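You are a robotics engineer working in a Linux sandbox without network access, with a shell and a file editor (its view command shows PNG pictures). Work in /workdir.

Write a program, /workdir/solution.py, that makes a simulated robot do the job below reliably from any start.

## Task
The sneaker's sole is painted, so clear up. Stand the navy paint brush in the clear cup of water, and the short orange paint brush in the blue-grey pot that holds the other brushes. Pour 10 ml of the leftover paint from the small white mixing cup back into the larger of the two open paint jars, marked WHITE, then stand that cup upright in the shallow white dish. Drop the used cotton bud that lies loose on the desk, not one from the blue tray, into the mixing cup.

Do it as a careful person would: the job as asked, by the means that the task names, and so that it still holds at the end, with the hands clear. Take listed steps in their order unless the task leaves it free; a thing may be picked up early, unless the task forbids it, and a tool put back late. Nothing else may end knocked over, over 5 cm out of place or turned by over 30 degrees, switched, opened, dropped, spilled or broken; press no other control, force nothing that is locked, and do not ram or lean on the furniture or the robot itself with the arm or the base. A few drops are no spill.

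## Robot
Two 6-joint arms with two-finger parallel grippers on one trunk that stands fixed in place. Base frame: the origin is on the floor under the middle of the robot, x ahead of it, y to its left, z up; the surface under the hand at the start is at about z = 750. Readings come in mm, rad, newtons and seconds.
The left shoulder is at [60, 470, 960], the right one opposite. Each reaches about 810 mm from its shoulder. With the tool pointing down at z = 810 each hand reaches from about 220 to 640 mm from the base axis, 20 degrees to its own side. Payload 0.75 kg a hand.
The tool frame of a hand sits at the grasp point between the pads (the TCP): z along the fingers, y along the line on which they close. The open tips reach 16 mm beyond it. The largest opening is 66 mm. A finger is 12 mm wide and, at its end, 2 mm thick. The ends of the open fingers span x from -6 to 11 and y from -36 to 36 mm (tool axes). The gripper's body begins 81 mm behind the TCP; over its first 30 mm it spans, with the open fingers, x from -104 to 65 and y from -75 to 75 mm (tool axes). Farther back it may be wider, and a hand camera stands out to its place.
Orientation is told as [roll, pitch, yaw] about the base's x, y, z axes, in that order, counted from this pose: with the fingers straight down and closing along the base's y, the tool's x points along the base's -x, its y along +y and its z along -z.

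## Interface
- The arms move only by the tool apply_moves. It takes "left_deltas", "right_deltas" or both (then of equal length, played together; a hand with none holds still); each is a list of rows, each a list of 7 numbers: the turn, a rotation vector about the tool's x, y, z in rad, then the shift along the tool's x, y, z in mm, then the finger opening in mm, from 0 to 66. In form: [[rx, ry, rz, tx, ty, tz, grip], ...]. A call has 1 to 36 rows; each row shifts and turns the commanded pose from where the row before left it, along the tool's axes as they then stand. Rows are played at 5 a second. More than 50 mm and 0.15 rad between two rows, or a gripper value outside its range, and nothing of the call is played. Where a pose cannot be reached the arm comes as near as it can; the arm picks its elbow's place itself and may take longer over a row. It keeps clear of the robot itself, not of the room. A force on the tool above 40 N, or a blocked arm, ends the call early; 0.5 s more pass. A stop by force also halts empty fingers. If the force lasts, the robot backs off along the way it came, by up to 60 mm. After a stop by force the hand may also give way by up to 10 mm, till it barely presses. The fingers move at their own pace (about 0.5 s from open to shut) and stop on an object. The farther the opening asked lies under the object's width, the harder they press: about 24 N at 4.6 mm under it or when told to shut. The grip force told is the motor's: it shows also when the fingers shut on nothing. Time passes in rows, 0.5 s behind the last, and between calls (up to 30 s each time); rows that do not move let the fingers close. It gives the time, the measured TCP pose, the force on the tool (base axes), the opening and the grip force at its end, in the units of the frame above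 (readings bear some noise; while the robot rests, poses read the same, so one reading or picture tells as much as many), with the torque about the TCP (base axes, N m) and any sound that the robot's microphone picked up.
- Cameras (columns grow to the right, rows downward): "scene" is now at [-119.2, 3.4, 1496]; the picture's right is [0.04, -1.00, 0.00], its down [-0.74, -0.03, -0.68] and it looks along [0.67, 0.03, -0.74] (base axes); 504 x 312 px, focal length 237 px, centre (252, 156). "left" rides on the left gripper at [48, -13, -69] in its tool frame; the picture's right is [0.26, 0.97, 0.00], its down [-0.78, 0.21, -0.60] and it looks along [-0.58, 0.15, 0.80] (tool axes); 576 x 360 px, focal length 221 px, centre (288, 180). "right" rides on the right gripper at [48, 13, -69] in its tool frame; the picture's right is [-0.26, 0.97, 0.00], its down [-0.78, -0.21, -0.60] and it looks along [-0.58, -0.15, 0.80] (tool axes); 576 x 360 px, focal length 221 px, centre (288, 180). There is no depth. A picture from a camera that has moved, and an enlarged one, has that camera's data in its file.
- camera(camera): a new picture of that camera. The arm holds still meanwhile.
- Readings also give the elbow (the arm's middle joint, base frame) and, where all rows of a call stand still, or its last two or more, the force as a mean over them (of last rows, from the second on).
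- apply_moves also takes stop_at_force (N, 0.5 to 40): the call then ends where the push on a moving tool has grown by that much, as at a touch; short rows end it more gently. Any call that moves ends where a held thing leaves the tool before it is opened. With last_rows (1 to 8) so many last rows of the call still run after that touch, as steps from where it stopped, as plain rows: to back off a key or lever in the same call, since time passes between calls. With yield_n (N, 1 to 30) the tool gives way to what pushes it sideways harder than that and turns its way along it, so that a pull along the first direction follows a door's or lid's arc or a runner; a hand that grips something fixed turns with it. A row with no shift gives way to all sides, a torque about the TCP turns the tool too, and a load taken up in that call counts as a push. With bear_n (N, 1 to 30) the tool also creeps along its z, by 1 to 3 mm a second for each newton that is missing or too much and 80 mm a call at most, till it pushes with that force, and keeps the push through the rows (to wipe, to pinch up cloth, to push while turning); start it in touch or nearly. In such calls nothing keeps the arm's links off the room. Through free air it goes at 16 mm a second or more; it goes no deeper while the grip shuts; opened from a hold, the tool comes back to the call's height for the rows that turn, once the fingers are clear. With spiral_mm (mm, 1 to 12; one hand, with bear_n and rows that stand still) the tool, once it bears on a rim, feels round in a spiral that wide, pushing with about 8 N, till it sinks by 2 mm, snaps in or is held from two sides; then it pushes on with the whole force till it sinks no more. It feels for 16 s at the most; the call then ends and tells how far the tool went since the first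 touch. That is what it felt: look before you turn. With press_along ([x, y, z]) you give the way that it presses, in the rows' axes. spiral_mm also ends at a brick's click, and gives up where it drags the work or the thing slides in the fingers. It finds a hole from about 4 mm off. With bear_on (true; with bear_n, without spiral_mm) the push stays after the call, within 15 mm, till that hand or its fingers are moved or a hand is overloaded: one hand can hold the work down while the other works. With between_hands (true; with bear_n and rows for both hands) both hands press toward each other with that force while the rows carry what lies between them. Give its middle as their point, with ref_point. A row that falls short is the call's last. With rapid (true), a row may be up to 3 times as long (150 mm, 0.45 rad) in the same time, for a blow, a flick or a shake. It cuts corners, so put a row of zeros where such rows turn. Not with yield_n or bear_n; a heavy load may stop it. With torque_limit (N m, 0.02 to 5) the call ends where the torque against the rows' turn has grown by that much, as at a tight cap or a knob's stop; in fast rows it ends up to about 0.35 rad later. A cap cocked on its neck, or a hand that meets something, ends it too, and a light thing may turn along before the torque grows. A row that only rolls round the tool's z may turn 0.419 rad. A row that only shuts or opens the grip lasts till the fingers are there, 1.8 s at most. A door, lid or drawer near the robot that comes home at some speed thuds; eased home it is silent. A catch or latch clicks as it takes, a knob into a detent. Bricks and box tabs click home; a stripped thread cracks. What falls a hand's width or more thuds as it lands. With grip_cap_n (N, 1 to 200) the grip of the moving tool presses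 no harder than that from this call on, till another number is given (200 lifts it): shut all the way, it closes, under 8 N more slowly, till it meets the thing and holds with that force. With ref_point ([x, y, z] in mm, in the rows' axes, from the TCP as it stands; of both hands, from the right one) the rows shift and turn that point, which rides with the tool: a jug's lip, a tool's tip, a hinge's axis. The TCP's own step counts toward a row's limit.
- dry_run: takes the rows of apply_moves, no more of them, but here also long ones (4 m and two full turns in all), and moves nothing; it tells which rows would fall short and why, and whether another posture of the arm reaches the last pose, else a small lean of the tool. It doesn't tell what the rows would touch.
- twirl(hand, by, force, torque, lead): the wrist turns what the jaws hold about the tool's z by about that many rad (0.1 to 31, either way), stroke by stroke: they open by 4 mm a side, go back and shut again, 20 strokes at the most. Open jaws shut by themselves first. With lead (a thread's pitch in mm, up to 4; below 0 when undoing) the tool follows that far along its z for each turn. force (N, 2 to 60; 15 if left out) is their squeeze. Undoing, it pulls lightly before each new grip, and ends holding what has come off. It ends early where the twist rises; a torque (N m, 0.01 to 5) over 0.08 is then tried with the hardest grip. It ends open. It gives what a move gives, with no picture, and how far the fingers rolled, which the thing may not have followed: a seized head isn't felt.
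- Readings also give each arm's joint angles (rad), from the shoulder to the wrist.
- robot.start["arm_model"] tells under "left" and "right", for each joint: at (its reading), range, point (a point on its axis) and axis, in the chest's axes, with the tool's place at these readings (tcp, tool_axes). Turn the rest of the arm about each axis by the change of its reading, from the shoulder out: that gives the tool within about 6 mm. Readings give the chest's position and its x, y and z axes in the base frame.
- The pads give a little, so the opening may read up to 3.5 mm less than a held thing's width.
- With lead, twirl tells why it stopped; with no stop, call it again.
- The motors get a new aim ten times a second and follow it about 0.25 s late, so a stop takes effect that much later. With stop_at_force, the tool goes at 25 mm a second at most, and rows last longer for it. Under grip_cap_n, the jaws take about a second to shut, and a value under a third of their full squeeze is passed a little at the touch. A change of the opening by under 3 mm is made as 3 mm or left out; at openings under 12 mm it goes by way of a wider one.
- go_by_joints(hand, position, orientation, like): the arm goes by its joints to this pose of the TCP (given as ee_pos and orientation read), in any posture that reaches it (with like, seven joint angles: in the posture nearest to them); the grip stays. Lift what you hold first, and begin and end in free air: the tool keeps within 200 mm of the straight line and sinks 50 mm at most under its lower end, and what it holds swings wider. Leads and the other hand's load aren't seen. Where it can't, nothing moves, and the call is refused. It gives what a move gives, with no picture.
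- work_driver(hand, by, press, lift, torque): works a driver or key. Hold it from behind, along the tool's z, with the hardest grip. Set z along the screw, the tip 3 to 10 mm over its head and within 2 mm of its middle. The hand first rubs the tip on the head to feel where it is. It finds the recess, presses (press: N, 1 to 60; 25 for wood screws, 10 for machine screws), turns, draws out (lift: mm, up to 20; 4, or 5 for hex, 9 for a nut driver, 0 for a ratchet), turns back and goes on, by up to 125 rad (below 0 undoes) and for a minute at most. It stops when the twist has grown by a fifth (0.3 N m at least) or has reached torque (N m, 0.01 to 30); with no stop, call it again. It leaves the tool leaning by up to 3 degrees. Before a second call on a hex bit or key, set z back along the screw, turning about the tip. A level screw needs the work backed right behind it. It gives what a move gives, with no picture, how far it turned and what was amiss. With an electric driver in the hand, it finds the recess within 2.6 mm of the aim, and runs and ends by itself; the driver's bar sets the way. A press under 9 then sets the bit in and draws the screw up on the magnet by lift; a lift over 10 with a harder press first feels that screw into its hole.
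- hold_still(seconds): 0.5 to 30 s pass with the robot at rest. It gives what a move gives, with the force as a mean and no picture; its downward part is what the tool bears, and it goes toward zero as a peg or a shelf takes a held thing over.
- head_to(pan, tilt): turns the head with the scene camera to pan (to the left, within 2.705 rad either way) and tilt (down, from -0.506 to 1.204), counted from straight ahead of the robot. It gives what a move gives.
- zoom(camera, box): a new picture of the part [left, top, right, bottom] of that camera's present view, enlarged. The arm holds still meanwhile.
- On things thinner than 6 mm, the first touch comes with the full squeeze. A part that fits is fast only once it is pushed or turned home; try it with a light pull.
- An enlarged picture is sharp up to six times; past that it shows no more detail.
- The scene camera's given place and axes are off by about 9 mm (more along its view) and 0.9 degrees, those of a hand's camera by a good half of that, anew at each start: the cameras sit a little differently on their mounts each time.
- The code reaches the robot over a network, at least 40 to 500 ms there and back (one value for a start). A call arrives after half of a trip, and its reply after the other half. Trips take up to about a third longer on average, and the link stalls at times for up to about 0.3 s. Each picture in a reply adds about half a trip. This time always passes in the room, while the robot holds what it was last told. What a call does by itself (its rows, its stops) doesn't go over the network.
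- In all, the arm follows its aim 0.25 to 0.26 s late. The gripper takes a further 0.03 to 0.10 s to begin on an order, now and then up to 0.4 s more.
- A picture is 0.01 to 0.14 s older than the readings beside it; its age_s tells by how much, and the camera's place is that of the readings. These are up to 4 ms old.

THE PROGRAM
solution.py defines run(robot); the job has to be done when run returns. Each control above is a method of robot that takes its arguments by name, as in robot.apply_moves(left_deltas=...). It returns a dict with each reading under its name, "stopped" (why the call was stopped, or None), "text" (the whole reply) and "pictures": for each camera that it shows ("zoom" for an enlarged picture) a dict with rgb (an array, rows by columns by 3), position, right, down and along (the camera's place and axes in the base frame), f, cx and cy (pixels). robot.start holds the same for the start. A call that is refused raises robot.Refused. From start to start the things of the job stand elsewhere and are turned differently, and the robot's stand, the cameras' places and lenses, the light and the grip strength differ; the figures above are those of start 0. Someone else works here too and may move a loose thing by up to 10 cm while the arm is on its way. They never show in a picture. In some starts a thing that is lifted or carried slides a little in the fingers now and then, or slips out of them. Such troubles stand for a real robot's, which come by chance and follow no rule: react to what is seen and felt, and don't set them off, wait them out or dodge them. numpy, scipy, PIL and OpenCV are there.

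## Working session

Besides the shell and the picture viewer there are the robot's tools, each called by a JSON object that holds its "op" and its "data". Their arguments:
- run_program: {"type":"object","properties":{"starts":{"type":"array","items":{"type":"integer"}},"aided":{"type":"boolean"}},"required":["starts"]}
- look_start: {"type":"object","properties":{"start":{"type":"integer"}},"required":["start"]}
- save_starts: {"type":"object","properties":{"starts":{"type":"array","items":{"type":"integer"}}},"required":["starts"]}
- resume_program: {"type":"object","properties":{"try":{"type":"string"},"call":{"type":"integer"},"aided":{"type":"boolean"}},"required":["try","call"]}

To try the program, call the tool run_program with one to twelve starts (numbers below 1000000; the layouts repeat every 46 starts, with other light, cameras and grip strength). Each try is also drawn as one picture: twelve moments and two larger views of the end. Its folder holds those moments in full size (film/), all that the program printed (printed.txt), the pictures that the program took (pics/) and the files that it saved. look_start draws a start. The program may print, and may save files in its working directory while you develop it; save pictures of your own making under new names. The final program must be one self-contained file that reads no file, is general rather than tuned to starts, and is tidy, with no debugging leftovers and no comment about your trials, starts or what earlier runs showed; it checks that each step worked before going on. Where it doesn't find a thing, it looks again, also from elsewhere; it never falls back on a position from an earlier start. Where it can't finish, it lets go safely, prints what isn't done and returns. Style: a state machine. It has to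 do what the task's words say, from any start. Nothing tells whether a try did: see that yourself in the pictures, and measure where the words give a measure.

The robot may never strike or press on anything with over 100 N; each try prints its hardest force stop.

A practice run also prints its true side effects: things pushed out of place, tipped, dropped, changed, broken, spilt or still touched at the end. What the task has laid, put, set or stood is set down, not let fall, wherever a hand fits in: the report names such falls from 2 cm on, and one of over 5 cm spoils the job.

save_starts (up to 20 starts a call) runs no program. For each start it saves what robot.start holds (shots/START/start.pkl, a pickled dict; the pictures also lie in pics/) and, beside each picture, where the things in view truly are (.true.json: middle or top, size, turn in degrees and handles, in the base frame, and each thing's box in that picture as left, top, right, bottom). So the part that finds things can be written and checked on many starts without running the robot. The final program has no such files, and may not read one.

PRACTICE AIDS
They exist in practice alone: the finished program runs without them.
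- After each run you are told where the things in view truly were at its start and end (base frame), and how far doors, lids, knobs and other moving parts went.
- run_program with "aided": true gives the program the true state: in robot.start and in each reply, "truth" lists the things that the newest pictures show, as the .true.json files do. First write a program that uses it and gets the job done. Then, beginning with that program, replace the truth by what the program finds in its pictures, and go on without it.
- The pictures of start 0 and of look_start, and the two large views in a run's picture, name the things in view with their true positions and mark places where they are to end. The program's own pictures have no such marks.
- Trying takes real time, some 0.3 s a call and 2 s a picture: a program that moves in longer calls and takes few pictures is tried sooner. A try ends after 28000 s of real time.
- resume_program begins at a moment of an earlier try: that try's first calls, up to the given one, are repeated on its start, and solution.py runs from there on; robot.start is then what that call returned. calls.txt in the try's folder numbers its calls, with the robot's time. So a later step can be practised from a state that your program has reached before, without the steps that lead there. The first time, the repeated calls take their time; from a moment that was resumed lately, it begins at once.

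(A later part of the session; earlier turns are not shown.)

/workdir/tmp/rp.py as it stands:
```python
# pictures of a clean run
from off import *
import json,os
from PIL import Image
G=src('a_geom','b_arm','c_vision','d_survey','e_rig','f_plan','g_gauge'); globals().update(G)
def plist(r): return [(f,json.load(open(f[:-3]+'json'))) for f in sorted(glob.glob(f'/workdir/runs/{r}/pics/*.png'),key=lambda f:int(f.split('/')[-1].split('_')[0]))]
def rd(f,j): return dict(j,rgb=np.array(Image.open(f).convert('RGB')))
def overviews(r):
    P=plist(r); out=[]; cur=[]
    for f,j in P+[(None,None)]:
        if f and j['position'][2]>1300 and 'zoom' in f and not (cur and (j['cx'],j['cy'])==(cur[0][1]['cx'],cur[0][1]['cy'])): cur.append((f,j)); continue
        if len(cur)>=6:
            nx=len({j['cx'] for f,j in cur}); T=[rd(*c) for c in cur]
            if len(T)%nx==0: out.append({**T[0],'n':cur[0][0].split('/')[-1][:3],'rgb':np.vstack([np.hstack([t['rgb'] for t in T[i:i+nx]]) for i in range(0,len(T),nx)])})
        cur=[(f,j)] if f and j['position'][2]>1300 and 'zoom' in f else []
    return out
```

{"op": "run_program", "data": {"starts": [92,93,94,95,96,97,98,145,100,193,102,103], "aided": true}}

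```text
start 92: the program ran to its end; ended at 793 s after 467 calls; force stops 0; side effects: none; picture: runs/037_start92/film.png
truly, at the start (base frame, mm): navy paint brush middle [391.0, -273.0, 753.0], turned 78.0 degrees; rinsing cup middle [490.0, -2.0, 793.0], turned -123.0 degrees; short orange paint brush middle [296.0, 21.0, 753.0], turned 166.0 degrees; brush pot middle [505.0, -225.0, 800.0], turned 180.0 degrees; mixing cup middle [343.0, 189.0, 773.0], turned 171.0 degrees; white paint jar middle [439.0, 181.0, 771.0], turned 26.0 degrees; white paint dish middle [314.0, 403.0, 764.0], turned 55.0 degrees; cotton bud middle [514.0, 84.0, 752.0], turned -163.0 degrees; red paint brush middle [485.0, -232.0, 838.0], turned 179.0 degrees; yellow paint brush middle [484.0, -219.0, 837.0], turned -178.0 degrees; wax dauber middle [492.0, -142.0, 785.0], turned 180.0 degrees; yellow jar cap middle [484.0, 346.0, 789.0], turned -90.0 degrees; yellow paint jar middle [484.0, 346.0, 771.0], turned -90.0 degrees; open wax tin middle [590.0, -195.0, 760.0], turned 180.0 degrees; folded cleaning cloth middle [555.0, 210.0, 753.0], its own corners [[617.0, 280.0, 751.0], [610.0, 280.0, 753.0], [611.0, 276.0, 754.0], [615.0, 273.0, 756.0]], 27% lying open; red jar cap middle [547.0, 366.0, 789.0], turned -90.0 degrees
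truly, at the end (base frame, mm): navy paint brush middle [481.0, -33.0, 844.0], turned 70.0 degrees; rinsing cup middle [490.0, -2.0, 793.0], turned -123.0 degrees; short orange paint brush middle [521.0, -227.0, 822.0], turned 45.0 degrees; brush pot middle [505.0, -225.0, 800.0], turned 180.0 degrees; mixing cup middle [314.0, 402.0, 780.0], turned 34.0 degrees; white paint jar middle [439.0, 181.0, 771.0], turned 26.0 degrees; white paint dish middle [314.0, 403.0, 764.0], turned 55.0 degrees; cotton bud middle [310.0, 417.0, 796.0], turned 108.0 degrees; black jar cap middle [486.0, 422.0, 789.0], turned -90.0 degrees; yellow jar cap middle [484.0, 346.0, 789.0], turned -90.0 degrees; black paint jar middle [486.0, 422.0, 771.0], turned -90.0 degrees; yellow paint jar middle [484.0, 346.0, 771.0], turned -90.0 degrees; kitchen scale tare button middle [504.0, -605.0, 769.0], slid to -0.0 (shut 0.0, open 2.0); red jar cap middle [547.0, 366.0, 789.0], turned -90.0 degrees; red paint jar middle [547.0, 366.0, 771.0], turned -90.0 degrees; sponge middle [520.0, 630.0, 766.0]
truly, parts that move: kitchen scale tare button slides from 0 (shut) to 2 (open) mm: -0 at the start, -0 to -0 on the way, -0 at the end
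by its level the jar has got 9.6 ml
trouble: the cotton bud does not show where it was expected
trouble: the cotton bud cannot be taken where it was expected

start 93: the program ran to its end; ended at 509 s after 318 calls; force stops 0; side effects: none; picture: runs/037_start93/film.png
truly, at the start (base frame, mm): navy paint brush middle [385.0, -324.0, 753.0], turned 97.0 degrees; rinsing cup middle [460.0, -56.0, 793.0], turned 113.0 degrees; short orange paint brush middle [287.0, -37.0, 753.0], turned -86.0 degrees; brush pot middle [505.0, -325.0, 800.0], turned 180.0 degrees; mixing cup middle [391.0, 81.0, 773.0], turned -84.0 degrees; white paint jar middle [320.0, 89.0, 771.0], turned -12.0 degrees; white paint dish middle [262.0, 199.0, 764.0], turned -133.0 degrees; cotton bud middle [556.0, -80.0, 752.0], turned 34.0 degrees; yellow paint brush middle [484.0, -319.0, 837.0], turned -178.0 degrees; wax dauber middle [492.0, -242.0, 785.0], turned 180.0 degrees; yellow jar cap middle [484.0, 246.0, 789.0], turned -90.0 degrees; yellow paint jar middle [484.0, 246.0, 771.0], turned -90.0 degrees; folded cleaning cloth middle [555.0, 110.0, 753.0], its own corners [[617.0, 180.0, 751.0], [610.0, 180.0, 753.0], [611.0, 176.0, 754.0], [615.0, 173.0, 756.0]], 27% lying open; red jar cap middle [547.0, 266.0, 789.0], turned -90.0 degrees; black jar cap middle [486.0, 322.0, 789.0], turned -90.0 degrees; red paint jar middle [547.0, 266.0, 771.0], turned -90.0 degrees
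truly, at the end (base frame, mm): navy paint brush middle [431.0, -68.0, 844.0], turned 25.0 degrees; rinsing cup middle [460.0, -56.0, 793.0], turned 113.0 degrees; brush pot middle [505.0, -325.0, 800.0], turned 180.0 degrees; mixing cup middle [263.0, 199.0, 780.0], turned 158.0 degrees; white paint jar middle [320.0, 89.0, 771.0], turned -12.0 degrees; white paint dish middle [262.0, 199.0, 764.0], turned -133.0 degrees; cotton bud middle [273.0, 214.0, 798.0], turned -136.0 degrees; black jar cap middle [486.0, 322.0, 789.0], turned -90.0 degrees; sponge middle [520.0, 530.0, 766.0]; small spray bottle middle [530.0, 670.0, 862.0], turned -150.0 degrees; black paint jar middle [486.0, 322.0, 771.0], turned -90.0 degrees; yellow jar cap middle [484.0, 246.0, 789.0], turned -90.0 degrees; yellow paint jar middle [484.0, 246.0, 771.0], turned -90.0 degrees; wax dauber middle [492.0, -242.0, 785.0], turned 180.0 degrees; red jar cap middle [547.0, 266.0, 789.0], turned -90.0 degrees; right desk drawer middle [309.0, -535.0, 633.0], slid to 0.0 (shut 0.0, open 220.0)
truly, parts that move: middle desk drawer slides from 0 (shut) to 220 (open) mm: 0 at the start, 0 to 0 on the way, 0 at the end; small spray bottle trigger turns from 0 (shut) to 20 (open) degrees: -0 at the start, -0 to -0 on the way, -0 at the end; right desk drawer slides from 0 (shut) to 220 (open) mm: 0 at the start, 0 to 0 on the way, 0 at the end
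by its level the jar has got 10.2 ml

start 94: the program ran to its end; ended at 567 s after 363 calls; force stops 0; side effects: none; picture: runs/037_start94/film.png
truly, at the start (base frame, mm): navy paint brush middle [303.0, -379.0, 753.0], turned -15.0 degrees; rinsing cup middle [457.0, -94.0, 793.0], turned 133.0 degrees; short orange paint brush middle [324.0, -217.0, 753.0], turned -22.0 degrees; brush pot middle [505.0, -275.0, 800.0], turned 180.0 degrees; mixing cup middle [335.0, 107.0, 773.0], turned 68.0 degrees; white paint jar middle [318.0, 179.0, 771.0], turned -171.0 degrees; white paint dish middle [328.0, 353.0, 764.0], turned -180.0 degrees; red paint brush middle [485.0, -282.0, 838.0], turned 179.0 degrees; yellow paint brush middle [484.0, -269.0, 837.0], turned -178.0 degrees; wax dauber middle [492.0, -192.0, 785.0], turned 180.0 degrees; yellow jar cap middle [484.0, 296.0, 789.0], turned -90.0 degrees; yellow paint jar middle [484.0, 296.0, 771.0], turned -90.0 degrees; folded cleaning cloth middle [555.0, 160.0, 753.0], its own corners [[617.0, 230.0, 751.0], [610.0, 230.0, 753.0], [611.0, 226.0, 754.0], [615.0, 223.0, 756.0]], 27% lying open; red jar cap middle [547.0, 316.0, 789.0], turned -90.0 degrees; black jar cap middle [486.0, 372.0, 789.0], turned -90.0 degrees; red paint jar middle [547.0, 316.0, 771.0], turned -90.0 degrees
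truly, at the end (base frame, mm): navy paint brush middle [435.0, -71.0, 842.0], turned -46.0 degrees; rinsing cup middle [457.0, -94.0, 793.0], turned 133.0 degrees; short orange paint brush middle [522.0, -275.0, 822.0], turned 57.0 degrees; brush pot middle [505.0, -275.0, 800.0], turned 180.0 degrees; mixing cup middle [387.0, 391.0, 780.0], turned 69.0 degrees; white paint jar middle [318.0, 179.0, 771.0], turned -171.0 degrees; white paint dish middle [388.0, 391.0, 764.0], turned 179.0 degrees; cotton bud middle [392.0, 376.0, 795.0], turned 106.0 degrees; black jar cap middle [486.0, 372.0, 789.0], turned -90.0 degrees; black paint jar middle [486.0, 372.0, 771.0], turned -90.0 degrees; yellow jar cap middle [484.0, 296.0, 789.0], turned -90.0 degrees; sponge middle [520.0, 580.0, 766.0]; yellow paint jar middle [484.0, 296.0, 771.0], turned -90.0 degrees; red jar cap middle [547.0, 316.0, 789.0], turned -90.0 degrees; kitchen scale tare button middle [504.0, -655.0, 769.0], slid to -0.0 (shut 0.0, open 2.0); small spray bottle middle [530.0, 720.0, 862.0], turned -150.0 degrees
truly, parts that move: kitchen scale tare button slides from 0 (shut) to 2 (open) mm: -0 at the start, -0 to -0 on the way, -0 at the end; middle desk drawer slides from 0 (shut) to 220 (open) mm: 0 at the start, 0 to 0 on the way, 0 at the end
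by its level the jar has got 9.4 ml
trouble: the cotton bud does not show where it was expected

start 95: the program ran to its end; ended at 565 s after 379 calls; force stops 3, the hardest at 40 N; side effects: none; picture: runs/037_start95/film.png
truly, at the start (base frame, mm): navy paint brush middle [281.0, -258.0, 753.0], turned -51.0 degrees; rinsing cup middle [500.0, -85.0, 793.0], turned -92.0 degrees; short orange paint brush middle [260.0, -68.0, 753.0], turned 58.0 degrees; brush pot middle [505.0, -275.0, 800.0], turned 180.0 degrees; mixing cup middle [355.0, 145.0, 773.0], turned -161.0 degrees; white paint jar middle [402.0, 233.0, 771.0], turned -129.0 degrees; white paint dish middle [255.0, 275.0, 764.0], turned 121.0 degrees; cotton bud middle [565.0, 29.0, 752.0], turned 105.0 degrees; yellow jar cap middle [484.0, 296.0, 789.0], turned -90.0 degrees; yellow paint jar middle [484.0, 296.0, 771.0], turned -90.0 degrees; black jar cap middle [486.0, 372.0, 789.0], turned -90.0 degrees; red jar cap middle [547.0, 316.0, 789.0], turned -90.0 degrees; black paint jar middle [486.0, 372.0, 771.0], turned -90.0 degrees; folded cleaning cloth middle [555.0, 160.0, 753.0], its own corners [[617.0, 230.0, 751.0], [610.0, 230.0, 753.0], [611.0, 226.0, 754.0], [615.0, 223.0, 756.0]], 27% lying open; red paint jar middle [547.0, 316.0, 771.0], turned -90.0 degrees; yellow paint brush middle [484.0, -269.0, 837.0], turned -178.0 degrees
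truly, at the end (base frame, mm): navy paint brush middle [469.0, -76.0, 844.0], turned -18.0 degrees; rinsing cup middle [500.0, -85.0, 793.0], turned -92.0 degrees; brush pot middle [505.0, -275.0, 800.0], turned 180.0 degrees; mixing cup middle [257.0, 276.0, 780.0], turned 48.0 degrees; white paint jar middle [402.0, 233.0, 771.0], turned -129.0 degrees; white paint dish middle [255.0, 275.0, 764.0], turned 121.0 degrees; cotton bud middle [248.0, 289.0, 796.0], turned 120.0 degrees; black jar cap middle [486.0, 372.0, 789.0], turned -90.0 degrees; black paint jar middle [486.0, 372.0, 771.0], turned -90.0 degrees; yellow jar cap middle [484.0, 296.0, 789.0], turned -90.0 degrees; sponge middle [520.0, 580.0, 766.0]; yellow paint jar middle [484.0, 296.0, 771.0], turned -90.0 degrees; red jar cap middle [547.0, 316.0, 789.0], turned -90.0 degrees; kitchen scale tare button middle [504.0, -655.0, 769.0], slid to -0.0 (shut 0.0, open 2.0); small spray bottle middle [530.0, 720.0, 862.0], turned -150.0 degrees; red paint jar middle [547.0, 316.0, 771.0], turned -90.0 degrees
truly, parts that move: small spray bottle trigger turns from 0 (shut) to 20 (open) degrees: -0 at the start, -0 to -0 on the way, -0 at the end; kitchen scale tare button slides from 0 (shut) to 2 (open) mm: -0 at the start, -0 to -0 on the way, -0 at the end; middle desk drawer slides from 0 (shut) to 220 (open) mm: 0 at the start, 0 to 0 on the way, 0 at the end; right desk drawer slides from 0 (shut) to 220 (open) mm: 0 at the start, 0 to 0 on the way, 0 at the end
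trouble: the right arm was stopped: stopped in row 2 (right hand): the force on the tool passed its limit at 40 N (the readings are from after the stop); the commanded pose is now the measured one
trouble: the right arm was stopped: stopped in row 2 (right hand): the force on the tool passed its limit at 40 N (the readings are from after the stop); the commanded pose is now the measured one
trouble: the right arm was stopped: stopped in row 2 (right hand): the force on the tool passed its limit at 40 N (the readings are from after the stop); the commanded pose is now the measured one
by its level the jar has got 9.8 ml

start 96: the program ran to its end; ended at 439 s after 298 calls; force stops 0; side effects: none; picture: runs/037_start96/film.png
truly, at the start (base frame, mm): navy paint brush middle [294.0, -228.0, 753.0], turned -91.0 degrees; rinsing cup middle [477.0, -119.0, 793.0], turned -154.0 degrees; short orange paint brush middle [259.0, -158.0, 753.0], turned -92.0 degrees; brush pot middle [505.0, -325.0, 800.0], turned 180.0 degrees; mixing cup middle [405.0, -4.0, 773.0], turned -150.0 degrees; white paint jar middle [440.0, 96.0, 771.0], turned 178.0 degrees; white paint dish middle [371.0, 257.0, 764.0], turned 143.0 degrees; cotton bud middle [573.0, -67.0, 752.0], turned 132.0 degrees; yellow jar cap middle [484.0, 246.0, 789.0], turned -90.0 degrees; yellow paint jar middle [484.0, 246.0, 771.0], turned -90.0 degrees; black jar cap middle [486.0, 322.0, 789.0], turned -90.0 degrees; red paint brush middle [485.0, -332.0, 838.0], turned 179.0 degrees; red jar cap middle [547.0, 266.0, 789.0], turned -90.0 degrees; yellow paint brush middle [484.0, -319.0, 837.0], turned -178.0 degrees; folded cleaning cloth middle [555.0, 110.0, 753.0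], its own corners [[617.0, 180.0, 751.0], [610.0, 181.0, 753.0], [611.0, 177.0, 754.0], [615.0, 173.0, 756.0]], 27% lying open; black paint jar middle [486.0, 322.0, 771.0], turned -90.0 degrees
truly, at the end (base frame, mm): navy paint brush middle [449.0, -135.0, 844.0], turned 27.0 degrees; rinsing cup middle [477.0, -119.0, 793.0], turned -154.0 degrees; short orange paint brush middle [521.0, -325.0, 821.0], turned -50.0 degrees; brush pot middle [505.0, -325.0, 800.0], turned 180.0 degrees; mixing cup middle [372.0, 257.0, 780.0], turned 130.0 degrees; white paint jar middle [440.0, 96.0, 771.0], turned 178.0 degrees; white paint dish middle [371.0, 257.0, 764.0], turned 143.0 degrees; cotton bud middle [381.0, 274.0, 799.0], turned 61.0 degrees; black jar cap middle [486.0, 322.0, 789.0], turned -90.0 degrees; sponge middle [520.0, 530.0, 766.0]; small spray bottle middle [530.0, 670.0, 862.0], turned -150.0 degrees; black paint jar middle [486.0, 322.0, 771.0], turned -90.0 degrees; yellow jar cap middle [484.0, 246.0, 789.0], turned -90.0 degrees; wax dauber middle [492.0, -242.0, 785.0], turned -180.0 degrees; yellow paint jar middle [484.0, 246.0, 771.0], turned -90.0 degrees; red jar cap middle [547.0, 266.0, 789.0], turned -90.0 degrees
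truly, parts that move: middle desk drawer slides from 0 (shut) to 220 (open) mm: 0 at the start, 0 to 0 on the way, 0 at the end; small spray bottle trigger turns from 0 (shut) to 20 (open) degrees: -0 at the start, -0 to -0 on the way, -0 at the end; right desk drawer slides from 0 (shut) to 220 (open) mm: 0 at the start, 0 to 0 on the way, 0 at the end
by its level the jar has got 10.7 ml

start 97: the program ran to its end; ended at 473 s after 306 calls; force stops 0; side effects: none; picture: runs/037_start97/film.png
truly, at the start (base frame, mm): navy paint brush middle [371.0, -282.0, 753.0], turned -1.0 degrees; rinsing cup middle [488.0, -12.0, 793.0], turned 92.0 degrees; short orange paint brush middle [372.0, -69.0, 753.0], turned 85.0 degrees; brush pot middle [505.0, -225.0, 800.0], turned 180.0 degrees; mixing cup middle [252.0, 189.0, 773.0], turned -177.0 degrees; white paint jar middle [454.0, 267.0, 771.0], turned -124.0 degrees; white paint dish middle [360.0, 398.0, 764.0], turned 71.0 degrees; cotton bud middle [466.0, 126.0, 752.0], turned -107.0 degrees; yellow jar cap middle [484.0, 346.0, 789.0], turned -90.0 degrees; black jar cap middle [486.0, 422.0, 789.0], turned -90.0 degrees; yellow paint jar middle [484.0, 346.0, 771.0], turned -90.0 degrees; red jar cap middle [547.0, 366.0, 789.0], turned -90.0 degrees; wax dauber middle [492.0, -142.0, 785.0], turned 180.0 degrees; black paint jar middle [486.0, 422.0, 771.0], turned -90.0 degrees; red paint jar middle [547.0, 366.0, 771.0], turned -90.0 degrees; green jar cap middle [610.0, 378.0, 789.0], turned -90.0 degrees
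truly, at the end (base frame, mm): navy paint brush middle [519.0, -8.0, 842.0], turned -177.0 degrees; rinsing cup middle [488.0, -12.0, 793.0], turned 92.0 degrees; brush pot middle [505.0, -225.0, 800.0], turned 180.0 degrees; mixing cup middle [360.0, 398.0, 780.0], turned 17.0 degrees; white paint jar middle [454.0, 267.0, 771.0], turned -124.0 degrees; white paint dish middle [360.0, 398.0, 764.0], turned 71.0 degrees; cotton bud middle [361.0, 381.0, 797.0], turned 106.0 degrees; black jar cap middle [486.0, 422.0, 789.0], turned -90.0 degrees; yellow jar cap middle [484.0, 346.0, 789.0], turned -90.0 degrees; black paint jar middle [486.0, 422.0, 771.0], turned -90.0 degrees; yellow paint jar middle [484.0, 346.0, 771.0], turned -90.0 degrees; red paint brush middle [484.0, -231.0, 837.0], turned 179.0 degrees; kitchen scale tare button middle [504.0, -605.0, 769.0], slid to -0.0 (shut 0.0, open 2.0); red jar cap middle [547.0, 366.0, 789.0], turned -90.0 degrees; yellow paint brush middle [484.0, -219.0, 837.0], turned -178.0 degrees; red paint jar middle [547.0, 366.0, 771.0], turned -90.0 degrees
truly, parts that move: kitchen scale tare button slides from 0 (shut) to 2 (open) mm: -0 at the start, -0 to -0 on the way, -0 at the end; middle desk drawer slides from 0 (shut) to 220 (open) mm: 0 at the start, 0 to 0 on the way, 0 at the end
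by its level the jar has got 9.5 ml

start 98: the program ran to its end; ended at 562 s after 365 calls; force stops 0; side effects: none; picture: runs/037_start98/film.png
truly, at the start (base frame, mm): navy paint brush middle [297.0, -205.0, 753.0], turned 112.0 degrees; rinsing cup middle [496.0, -62.0, 793.0], turned 4.0 degrees; short orange paint brush middle [286.0, -47.0, 753.0], turned -161.0 degrees; brush pot middle [505.0, -275.0, 800.0], turned 180.0 degrees; mixing cup middle [426.0, 59.0, 773.0], turned 99.0 degrees; white paint jar middle [353.0, 127.0, 771.0], turned 134.0 degrees; white paint dish middle [237.0, 323.0, 764.0], turned 81.0 degrees; yellow jar cap middle [484.0, 296.0, 789.0], turned -90.0 degrees; yellow paint jar middle [484.0, 296.0, 771.0], turned -90.0 degrees; black jar cap middle [486.0, 372.0, 789.0], turned -90.0 degrees; red jar cap middle [547.0, 316.0, 789.0], turned -90.0 degrees; folded cleaning cloth middle [555.0, 160.0, 753.0], its own corners [[617.0, 230.0, 751.0], [610.0, 231.0, 753.0], [611.0, 227.0, 754.0], [615.0, 223.0, 756.0]], 27% lying open; black paint jar middle [486.0, 372.0, 771.0], turned -90.0 degrees; red paint jar middle [547.0, 316.0, 771.0], turned -90.0 degrees; red paint brush middle [485.0, -282.0, 838.0], turned 179.0 degrees; yellow paint brush middle [484.0, -269.0, 837.0], turned -178.0 degrees
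truly, at the end (base frame, mm): navy paint brush middle [467.0, -76.0, 844.0], turned 26.0 degrees; rinsing cup middle [496.0, -62.0, 793.0], turned 4.0 degrees; short orange paint brush middle [519.0, -274.0, 821.0], turned 47.0 degrees; brush pot middle [505.0, -275.0, 800.0], turned 180.0 degrees; mixing cup middle [239.0, 324.0, 780.0], turned -35.0 degrees; white paint jar middle [353.0, 127.0, 771.0], turned 134.0 degrees; white paint dish middle [237.0, 323.0, 764.0], turned 81.0 degrees; cotton bud middle [230.0, 334.0, 795.0], turned -46.0 degrees; black jar cap middle [486.0, 372.0, 789.0], turned -90.0 degrees; black paint jar middle [486.0, 372.0, 771.0], turned -90.0 degrees; yellow jar cap middle [484.0, 296.0, 789.0], turned -90.0 degrees; sponge middle [520.0, 580.0, 766.0]; yellow paint jar middle [484.0, 296.0, 771.0], turned -90.0 degrees; small spray bottle middle [530.0, 720.0, 862.0], turned -150.0 degrees; red jar cap middle [547.0, 316.0, 789.0], turned -90.0 degrees; kitchen scale tare button middle [504.0, -655.0, 769.0], slid to -0.0 (shut 0.0, open 2.0)
truly, parts that move: small spray bottle trigger turns from 0 (shut) to 20 (open) degrees: -0 at the start, -0 to -0 on the way, -0 at the end; middle desk drawer slides from 0 (shut) to 220 (open) mm: 0 at the start, 0 to 0 on the way, 0 at the end; right desk drawer slides from 0 (shut) to 220 (open) mm: 0 at the start, 0 to 0 on the way, 0 at the end; left desk drawer slides from 0 (shut) to 220 (open) mm: 0 at the start, 0 to 0 on the way, 0 at the end; kitchen scale tare button slides from 0 (shut) to 2 (open) mm: -0 at the start, -0 to -0 on the way, -0 at the end
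trouble: the navy brush does not show where it was expected
by its level the jar has got 10.0 ml

start 145: the program ran to its end; ended at 626 s after 356 calls; force stops 0; side effects: none; picture: runs/037_start145/film.png
truly, at the start (base frame, mm): navy paint brush middle [269.0, -318.0, 753.0], turned -39.0 degrees; rinsing cup middle [452.0, -55.0, 793.0], turned 169.0 degrees; short orange paint brush middle [233.0, -121.0, 753.0], turned 94.0 degrees; brush pot middle [455.0, -275.0, 800.0], turned 180.0 degrees; mixing cup middle [356.0, -63.0, 773.0], turned -168.0 degrees; white paint jar middle [268.0, 81.0, 771.0], turned 139.0 degrees; white paint dish middle [341.0, 289.0, 764.0], turned 126.0 degrees; cotton bud middle [408.0, 58.0, 752.0], turned 131.0 degrees; red paint brush middle [435.0, -282.0, 838.0], turned 179.0 degrees; yellow paint brush middle [434.0, -269.0, 837.0], turned -178.0 degrees; wax dauber middle [442.0, -192.0, 785.0], turned 180.0 degrees; yellow jar cap middle [434.0, 296.0, 789.0], turned -90.0 degrees; open wax tin middle [540.0, -245.0, 760.0], turned 180.0 degrees; yellow paint jar middle [434.0, 296.0, 771.0], turned -90.0 degrees; folded cleaning cloth middle [505.0, 160.0, 753.0], its own corners [[567.0, 230.0, 751.0], [560.0, 230.0, 753.0], [561.0, 226.0, 754.0], [565.0, 223.0, 756.0]], 27% lying open; brown sneaker middle [579.0, -385.0, 801.0], turned -176.0 degrees
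truly, at the end (base frame, mm): navy paint brush middle [478.0, -35.0, 844.0], turned -147.0 degrees; rinsing cup middle [452.0, -55.0, 793.0], turned 169.0 degrees; short orange paint brush middle [471.0, -276.0, 821.0], turned 48.0 degrees; brush pot middle [455.0, -275.0, 800.0], turned 180.0 degrees; mixing cup middle [343.0, 286.0, 780.0], turned 118.0 degrees; white paint jar middle [268.0, 81.0, 771.0], turned 139.0 degrees; white paint dish middle [341.0, 289.0, 764.0], turned 126.0 degrees; cotton bud middle [337.0, 292.0, 792.0], turned 121.0 degrees; black jar cap middle [436.0, 372.0, 789.0], turned -90.0 degrees; black paint jar middle [436.0, 372.0, 771.0], turned -90.0 degrees; yellow jar cap middle [434.0, 296.0, 789.0], turned -90.0 degrees; sponge middle [470.0, 580.0, 766.0]; yellow paint jar middle [434.0, 296.0, 771.0], turned -90.0 degrees; red jar cap middle [497.0, 316.0, 789.0], turned -90.0 degrees; small spray bottle middle [480.0, 720.0, 862.0], turned -150.0 degrees; red paint jar middle [497.0, 316.0, 771.0], turned -90.0 degrees
truly, parts that move: small spray bottle trigger turns from 0 (shut) to 20 (open) degrees: -0 at the start, -0 to -0 on the way, -0 at the end; kitchen scale tare button slides from 0 (shut) to 2 (open) mm: -0 at the start, -0 to -0 on the way, -0 at the end
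trouble: the right hand does not meet the desk
by its level the jar has got 9.9 ml

start 100: the program ran to its end; ended at 542 s after 354 calls; force stops 0; side effects: none; picture: runs/037_start100/film.png
truly, at the start (base frame, mm): navy paint brush middle [278.0, -353.0, 753.0], turned -140.0 degrees; rinsing cup middle [456.0, -113.0, 793.0], turned 125.0 degrees; short orange paint brush middle [231.0, -196.0, 753.0], turned 109.0 degrees; brush pot middle [505.0, -325.0, 800.0], turned 180.0 degrees; mixing cup middle [242.0, -55.0, 773.0], turned 101.0 degrees; white paint jar middle [352.0, 152.0, 771.0], turned 30.0 degrees; white paint dish middle [295.0, 342.0, 764.0], turned 121.0 degrees; cotton bud middle [548.0, -5.0, 752.0], turned -158.0 degrees; yellow paint brush middle [484.0, -319.0, 837.0], turned -178.0 degrees; yellow jar cap middle [484.0, 246.0, 789.0], turned -90.0 degrees; folded cleaning cloth middle [555.0, 110.0, 753.0], its own corners [[617.0, 180.0, 751.0], [610.0, 180.0, 753.0], [611.0, 176.0, 754.0], [615.0, 173.0, 756.0]], 27% lying open; yellow paint jar middle [484.0, 246.0, 771.0], turned -90.0 degrees; wax dauber middle [492.0, -242.0, 785.0], turned 180.0 degrees; red jar cap middle [547.0, 266.0, 789.0], turned -90.0 degrees; black jar cap middle [486.0, 322.0, 789.0], turned -90.0 degrees; red paint jar middle [547.0, 266.0, 771.0], turned -90.0 degrees
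truly, at the end (base frame, mm): navy paint brush middle [479.0, -134.0, 842.0], turned 136.0 degrees; rinsing cup middle [456.0, -113.0, 793.0], turned 125.0 degrees; short orange paint brush middle [521.0, -322.0, 822.0], turned 68.0 degrees; brush pot middle [505.0, -325.0, 800.0], turned 180.0 degrees; mixing cup middle [296.0, 341.0, 780.0], turned 134.0 degrees; white paint jar middle [352.0, 152.0, 771.0], turned 30.0 degrees; white paint dish middle [295.0, 342.0, 764.0], turned 121.0 degrees; cotton bud middle [281.0, 355.0, 800.0], turned 134.0 degrees; black jar cap middle [486.0, 322.0, 789.0], turned -90.0 degrees; sponge middle [520.0, 530.0, 766.0]; small spray bottle middle [530.0, 670.0, 862.0], turned -150.0 degrees; black paint jar middle [486.0, 322.0, 771.0], turned -90.0 degrees; yellow jar cap middle [484.0, 246.0, 789.0], turned -90.0 degrees; wax dauber middle [492.0, -242.0, 785.0], turned 180.0 degrees; yellow paint jar middle [484.0, 246.0, 771.0], turned -90.0 degrees; red jar cap middle [547.0, 266.0, 789.0], turned -90.0 degrees
truly, parts that move: right desk drawer slides from 0 (shut) to 220 (open) mm: 0 at the start, 0 to 0 on the way, 0 at the end; middle desk drawer slides from 0 (shut) to 220 (open) mm: 0 at the start, 0 to 0 on the way, 0 at the end; small spray bottle trigger turns from 0 (shut) to 20 (open) degrees: -0 at the start, -0 to -0 on the way, -0 at the end; left desk drawer slides from 0 (shut) to 220 (open) mm: 0 at the start, 0 to 0 on the way, 0 at the end
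trouble: the right arm was stopped: stopped in row 19 (right hand): the held thing left the tool; the commanded pose is now the measured one
trouble: the orange brush is not in the hand
by its level the jar has got 9.5 ml

start 193: the program ran to its end; ended at 552 s after 359 calls; force stops 1, the hardest at 40 N; side effects: none; picture: runs/037_start193/film.png
truly, at the start (base frame, mm): navy paint brush middle [282.0, -379.0, 753.0], turned 40.0 degrees; rinsing cup middle [446.0, -163.0, 793.0], turned 180.0 degrees; short orange paint brush middle [242.0, -5.0, 753.0], turned 0.0 degrees; brush pot middle [455.0, -325.0, 800.0], turned 180.0 degrees; mixing cup middle [250.0, -107.0, 773.0], turned 168.0 degrees; white paint jar middle [401.0, 167.0, 771.0], turned 108.0 degrees; white paint dish middle [241.0, 124.0, 764.0], turned 115.0 degrees; cotton bud middle [459.0, -72.0, 752.0], turned 145.0 degrees; red paint brush middle [434.0, -332.0, 838.0], turned 179.0 degrees; yellow paint brush middle [434.0, -319.0, 837.0], turned -178.0 degrees; wax dauber middle [442.0, -242.0, 785.0], turned 180.0 degrees; yellow jar cap middle [434.0, 246.0, 789.0], turned -90.0 degrees; yellow paint jar middle [434.0, 246.0, 771.0], turned -90.0 degrees; folded cleaning cloth middle [505.0, 110.0, 753.0], its own corners [[567.0, 180.0, 751.0], [560.0, 180.0, 753.0], [561.0, 176.0, 754.0], [565.0, 173.0, 756.0]], 27% lying open; open wax tin middle [540.0, -295.0, 760.0], turned 180.0 degrees; red jar cap middle [497.0, 266.0, 789.0], turned -90.0 degrees
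truly, at the end (base frame, mm): navy paint brush middle [474.0, -179.0, 844.0], turned 148.0 degrees; rinsing cup middle [446.0, -163.0, 793.0], turned 180.0 degrees; short orange paint brush middle [471.0, -325.0, 821.0], turned 54.0 degrees; brush pot middle [455.0, -325.0, 800.0], turned 180.0 degrees; mixing cup middle [241.0, 125.0, 780.0], turned 154.0 degrees; white paint jar middle [401.0, 167.0, 771.0], turned 108.0 degrees; white paint dish middle [241.0, 124.0, 764.0], turned 115.0 degrees; cotton bud middle [245.0, 141.0, 796.0], turned 72.0 degrees; yellow paint brush middle [434.0, -319.0, 837.0], turned -178.0 degrees; black jar cap middle [436.0, 322.0, 789.0], turned -90.0 degrees; sponge middle [470.0, 530.0, 766.0]; small spray bottle middle [480.0, 670.0, 862.0], turned -150.0 degrees; black paint jar middle [436.0, 322.0, 771.0], turned -90.0 degrees; yellow jar cap middle [434.0, 246.0, 789.0], turned -90.0 degrees; red jar cap middle [497.0, 266.0, 789.0], turned -90.0 degrees; yellow paint jar middle [434.0, 246.0, 771.0], turned -90.0 degrees
truly, parts that move: kitchen scale tare button slides from 0 (shut) to 2 (open) mm: -0 at the start, -0 to -0 on the way, -0 at the end; small spray bottle trigger turns from 0 (shut) to 20 (open) degrees: -0 at the start, -0 to -0 on the way, -0 at the end
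trouble: the right arm was stopped: stopped in row 8 (right hand): the held thing left the tool; the commanded pose is now the measured one
trouble: the navy brush is not in the hand
trouble: the right arm was stopped: stopped in row 2 (right hand): the force on the tool passed its limit at 40 N (the readings are from after the stop); the commanded pose is now the measured one
by its level the jar has got 9.5 ml

start 102: the program ran to its end; ended at 498 s after 300 calls; force stops 0; side effects: none; picture: runs/037_start102/film.png
truly, at the start (base frame, mm): navy paint brush middle [295.0, -434.0, 753.0], turned 87.0 degrees; rinsing cup middle [432.0, -173.0, 793.0], turned 81.0 degrees; short orange paint brush middle [308.0, -222.0, 753.0], turned -36.0 degrees; brush pot middle [455.0, -325.0, 800.0], turned 180.0 degrees; mixing cup middle [388.0, -78.0, 773.0], turned 93.0 degrees; white paint jar middle [360.0, 68.0, 771.0], turned 18.0 degrees; white paint dish middle [269.0, 165.0, 764.0], turned -112.0 degrees; cotton bud middle [519.0, -16.0, 752.0], turned 57.0 degrees; red paint brush middle [435.0, -332.0, 838.0], turned 179.0 degrees; yellow paint brush middle [434.0, -319.0, 837.0], turned -178.0 degrees; yellow jar cap middle [434.0, 246.0, 789.0], turned -90.0 degrees; folded cleaning cloth middle [505.0, 110.0, 753.0], its own corners [[567.0, 180.0, 751.0], [560.0, 181.0, 753.0], [561.0, 177.0, 754.0], [565.0, 173.0, 756.0]], 27% lying open; yellow paint jar middle [434.0, 246.0, 771.0], turned -90.0 degrees; red jar cap middle [497.0, 266.0, 789.0], turned -90.0 degrees; wax dauber middle [442.0, -242.0, 785.0], turned -180.0 degrees; black jar cap middle [436.0, 322.0, 789.0], turned -90.0 degrees
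truly, at the end (base frame, mm): navy paint brush middle [463.0, -179.0, 842.0], turned 167.0 degrees; rinsing cup middle [432.0, -173.0, 793.0], turned 81.0 degrees; short orange paint brush middle [471.0, -317.0, 822.0], turned 82.0 degrees; brush pot middle [455.0, -325.0, 800.0], turned 180.0 degrees; mixing cup middle [270.0, 167.0, 780.0], turned 20.0 degrees; white paint jar middle [360.0, 68.0, 771.0], turned 18.0 degrees; white paint dish middle [269.0, 165.0, 764.0], turned -112.0 degrees; cotton bud middle [276.0, 185.0, 799.0], turned -115.0 degrees; yellow paint brush middle [434.0, -319.0, 837.0], turned -178.0 degrees; black jar cap middle [436.0, 322.0, 789.0], turned -90.0 degrees; sponge middle [470.0, 530.0, 766.0]; small spray bottle middle [480.0, 670.0, 862.0], turned -150.0 degrees; black paint jar middle [436.0, 322.0, 771.0], turned -90.0 degrees; yellow jar cap middle [434.0, 246.0, 789.0], turned -90.0 degrees; red jar cap middle [497.0, 266.0, 789.0], turned -90.0 degrees; wax dauber middle [442.0, -242.0, 785.0], turned -180.0 degrees
truly, parts that move: small spray bottle trigger turns from 0 (shut) to 20 (open) degrees: -0 at the start, -0 to -0 on the way, -0 at the end
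by its level the jar has got 10.3 ml

start 103: the program ran to its end; ended at 462 s after 308 calls; force stops 0; side effects: none; picture: runs/037_start103/film.png
truly, at the start (base frame, mm): navy paint brush middle [337.0, -198.0, 753.0], turned 132.0 degrees; rinsing cup middle [588.0, 75.0, 793.0], turned 81.0 degrees; short orange paint brush middle [290.0, -33.0, 753.0], turned 113.0 degrees; brush pot middle [555.0, -175.0, 800.0], turned 180.0 degrees; mixing cup middle [428.0, 30.0, 773.0], turned -37.0 degrees; white paint jar middle [483.0, 273.0, 771.0], turned 73.0 degrees; white paint dish middle [387.0, 239.0, 764.0], turned 47.0 degrees; cotton bud middle [590.0, 165.0, 752.0], turned 17.0 degrees; red paint brush middle [535.0, -182.0, 838.0], turned 179.0 degrees; yellow paint brush middle [534.0, -169.0, 837.0], turned -178.0 degrees; wax dauber middle [542.0, -92.0, 785.0], turned -180.0 degrees; open wax tin middle [640.0, -145.0, 760.0], turned 180.0 degrees
truly, at the end (base frame, mm): navy paint brush middle [598.0, 44.0, 844.0], turned 107.0 degrees; rinsing cup middle [588.0, 75.0, 793.0], turned 81.0 degrees; brush pot middle [555.0, -175.0, 800.0], turned 180.0 degrees; mixing cup middle [387.0, 242.0, 780.0], turned -123.0 degrees; white paint jar middle [483.0, 273.0, 771.0], turned 73.0 degrees; white paint dish middle [387.0, 239.0, 764.0], turned 47.0 degrees; cotton bud middle [388.0, 261.0, 798.0], turned -89.0 degrees; black jar cap middle [536.0, 472.0, 789.0], turned -90.0 degrees; yellow jar cap middle [534.0, 396.0, 789.0], turned -90.0 degrees; black paint jar middle [536.0, 472.0, 771.0], turned -90.0 degrees; yellow paint jar middle [534.0, 396.0, 771.0], turned -90.0 degrees; kitchen scale tare button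 middle [554.0, -555.0, 769.0], slid to -0.0 (shut 0.0, open 2.0); red jar cap middle [597.0, 416.0, 789.0], turned -90.0 degrees; red paint jar middle [597.0, 416.0, 771.0], turned -90.0 degrees; right desk drawer middle [359.0, -385.0, 633.0], slid to 0.0 (shut 0.0, open 220.0); sponge middle [570.0, 680.0, 766.0]
truly, parts that move: right desk drawer slides from 0 (shut) to 220 (open) mm: 0 at the start, 0 to 0 on the way, 0 at the end; kitchen scale tare button slides from 0 (shut) to 2 (open) mm: -0 at the start, -0 to -0 on the way, -0 at the end; middle desk drawer slides from 0 (shut) to 220 (open) mm: 0 at the start, 0 to 0 on the way, 0 at the end
by its level the jar has got 9.8 ml
```

```bash
cd /workdir && ls && wc -l src/*.py && cat tmp/t17.py && grep -n "stop\|Stop\|trouble\|Trouble" runs/037_start95/printed.txt | head -30
```

```text
dev
mk
old
pics
py
runs
shots
solution.py
src
start0
tmp
   164 src/a_geom.py
   121 src/b_arm.py
   440 src/c_vision.py
   205 src/d_survey.py
   404 src/e_rig.py
   211 src/f_plan.py
   103 src/g_gauge.py
   561 src/h_job.py
  2209 total
from rp import *
import sys
def show(r,a,b):
    L=pickle.load(open(f'/workdir/runs/{r}/log.pkl','rb')); print('##',r)
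    for i in range(a,b):
        n,k,o=L[i]
        if n!='apply_moves': continue
        h='left' if 'left_deltas' in k else 'right'; q=np.delete(o[h+'_joint angles'],2)
        tool,_,points=chain(h,q); own=hand_balls(h,o[h+'_grip_width']); B=np.vstack([np.column_stack([place(tool,own[:,:3]),own[:,3]]),np.column_stack([np.linspace(points[3],points[2],5),np.full(5,42)])])
        D=[distance_to(x[None],PLATFORM) for x in B]; rows=np.array(k[h+'_deltas'])
        print(i,o['tag'].split('/')[-1][:8],len(rows),(tool[:3,:3]@rows[:,3:6].sum(0)).round(1),o[h+'_ee_pos'],o[h+'_contact_force'],q.round(2),o[h+'_grip_width'],'%.0f'%min(D),np.argmin(D),'' if 'reach' not in o['text'] else [l for l in o['text'].split('\n') if 'reach' in l][0][:200])
np.set_printoptions(suppress=True,linewidth=200)
show('036_start147',113,126); show('036_start147',139,144); show('036_start53',114,128); show('036_start101',116,130)
1:trouble: the right arm was stopped: stopped in row 2 (right hand): the force on the tool passed its limit at 40 N (the readings are from after the stop); the commanded pose is now the measured one
2:trouble: the right arm was stopped: stopped in row 2 (right hand): the force on the tool passed its limit at 40 N (the readings are from after the stop); the commanded pose is now the measured one
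3:trouble: the right arm was stopped: stopped in row 2 (right hand): the force on the tool passed its limit at 40 N (the readings are from after the stop); the commanded pose is now the measured one
```

```bash
cd /workdir && cat src/b_arm.py
```

```text
# ---------------------------------------------------------------------------- motion

OPEN = 66.0
FOLDED = 2.2   # an elbow angle from which on the arm is so stiff that any touch shows as a force
FRICTION_LAG = DEG * np.array([[-0.25, -0.65, -0.45, -0.2, -0.2, -0.2],   # reading minus command, rising
                               [0.25, 1.5, 0.5, 0.2, 0.2, 0.2]])          # the same, falling
LEARNING = np.array([0.3, 0.8, 0.5, 0.3, 0.3, 0.3])                       # share of a new lag that is taken over


class Arm:
    """Drives one arm to wanted joint readings, leading each joint by what its friction takes."""

    def __init__(self, robot, hand):
        self.robot, self.hand = robot, hand
        self.grip = OPEN
        self.lag = FRICTION_LAG.copy()
        self.falling = np.zeros(6, int)
        self.take(robot.start)
        self.aim = self.pose

    def take(self, reply):
        hand = self.hand
        axes = Rotation.from_euler("xyz", reply[hand + "_orientation"]).as_matrix() @ rot_y(np.pi)
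        self.pose = frame(axes, reply[hand + "_ee_pos"])
        self.q = inverse(hand, self.pose)
        self.force = np.array(reply[hand + "_contact_force"])
        self.width = reply[hand + "_grip_width"]

    def rest(self, seconds=0.5):
        self.take(self.robot.hold_still(seconds=seconds))

    def go_afresh(self, pose):
        """Goes to a pose that is given outright, after which the commanded pose is known exactly."""
        angles = Rotation.from_matrix(pose[:3, :3] @ rot_y(np.pi)).as_euler("xyz")
        self.take(self.robot.go_by_joints(hand=self.hand, position=pose[:3, 3].tolist(), orientation=angles.tolist(),
                                          like=np.insert(inverse(self.hand, pose), 2, 0).tolist()))
        self.aim = pose

    def send(self, rows, **options):
        reply = self.robot.apply_moves(**{self.hand + "_deltas": rows}, **options)
        self.take(reply)
        if reply["stopped"]:
            self.aim = self.pose
            raise Trouble(f"the {self.hand} arm was stopped: {reply['stopped']}")
        if "out of reach" in reply["text"]:
            self.go_afresh(self.pose)
            raise Trouble(f"the {self.hand} arm fell short of a pose")

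    def play(self, aims, **options):
        """Sends the commanded poses as rows."""
        rows = []
        for aim in aims:
            distance, angle = gap(self.aim, aim)
            count = int(max(distance / 48, angle / 0.145)) + 1
            for pose in between(self.aim, aim, np.arange(1, count + 1) / count):
                step = np.linalg.inv(self.aim) @ pose
                rows.append([*map(float, rotvec(step[:3, :3])), *map(float, step[:3, 3]), float(self.grip)])
                self.aim = pose
        for first in range(0, len(rows), 36):
            self.send(rows[first:first + 36], **options)

    def follow(self, path, slack=0.25 * DEG):
        """Moves through the joint readings in `path`, a row for each; no joint turns back for less than `slack`."""
        command, expected = inverse(self.hand, self.aim), self.q.copy()
        lag, joints, driven, aims = self.lag.copy(), np.arange(6), np.zeros(6, bool), []
        short = np.abs(np.array(path) - self.q).max(0) < 3 * DEG
        lag[self.falling[short], joints[short]] = self.trailing()[short]
        for q in path:
            falling = q < expected
            moves = np.abs(q - expected) > np.where(falling == self.falling, 0.1 * DEG, slack)
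            self.falling[moves], expected[moves] = falling[moves], q[moves]
            command[moves] = (q - lag[self.falling, joints])[moves]
            driven |= moves
            aims.append(forward(self.hand, command))
        self.play(aims)
        self.lag[self.falling, joints] += driven * LEARNING * (self.trailing() - self.lag[self.falling, joints])

    def trailing(self):
        """Each joint's reading less its command, as far as friction and weight can account for it."""
        usual = FRICTION_LAG[self.falling, range(6)]
        return np.clip(self.q - inverse(self.hand, self.aim), usual - 1.5 * DEG, usual + 1.5 * DEG)

    def settle(self, q, within):
        for _ in range(3):
            distance, angle = gap(self.pose, forward(self.hand, q))
            if distance < within and angle < within * 0.5 * DEG:
                return
            self.follow([q])

    def set_grip(self, opening, **options):
        self.grip = opening
        self.play([self.aim] * 3, **options)

    def touch_down(self):
        """Sinks in small steps till the desk holds the hand up, then takes the pressure off without lifting."""
        friction, pressed = max(self.force[2], 4), 0.0
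        for _ in range(14):
            height = self.pose[2, 3]
            self.play([shifted(self.aim, -2 * UP)])
            sunk = height - self.pose[2, 3]
            pressed = max(pressed + 2 - sunk, 0)
            if pressed > 6.5 and self.force[2] < friction + 2 and self.q[2] > FOLDED:
                self.aim = shifted(self.aim, pressed * UP)   # the robot has kept its command clear of its own body
                break
            if sunk < 0.5 and (self.force[2] > friction + 4.5 or pressed > 6.5):
                return self.play([shifted(self.aim, pressed * UP)])
        raise Trouble(f"the {self.hand} hand does not meet the desk")


def paced(hand, path, step):
    """Resamples a joint path into rows of at most `step` mm that start and end gently."""
    path = np.array(path)
    poses = [forward(hand, q) for q in path]
    lengths = [max(d, 300 * a, 1e-6) for d, a in itertools.starmap(gap, itertools.pairwise(poses))]
    reach = np.r_[0, np.cumsum(lengths)]
    count = int(reach[-1] / step) + (3 if reach[-1] > step / 2 else 1)
    speed = np.minimum(1, np.minimum(np.arange(1, count + 1), np.arange(count, 0, -1)) / 2.5)
    stops = np.cumsum(speed) / speed.sum() * reach[-1]
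    return np.stack([np.interp(stops, reach, joint) for joint in path.T], 1)
```

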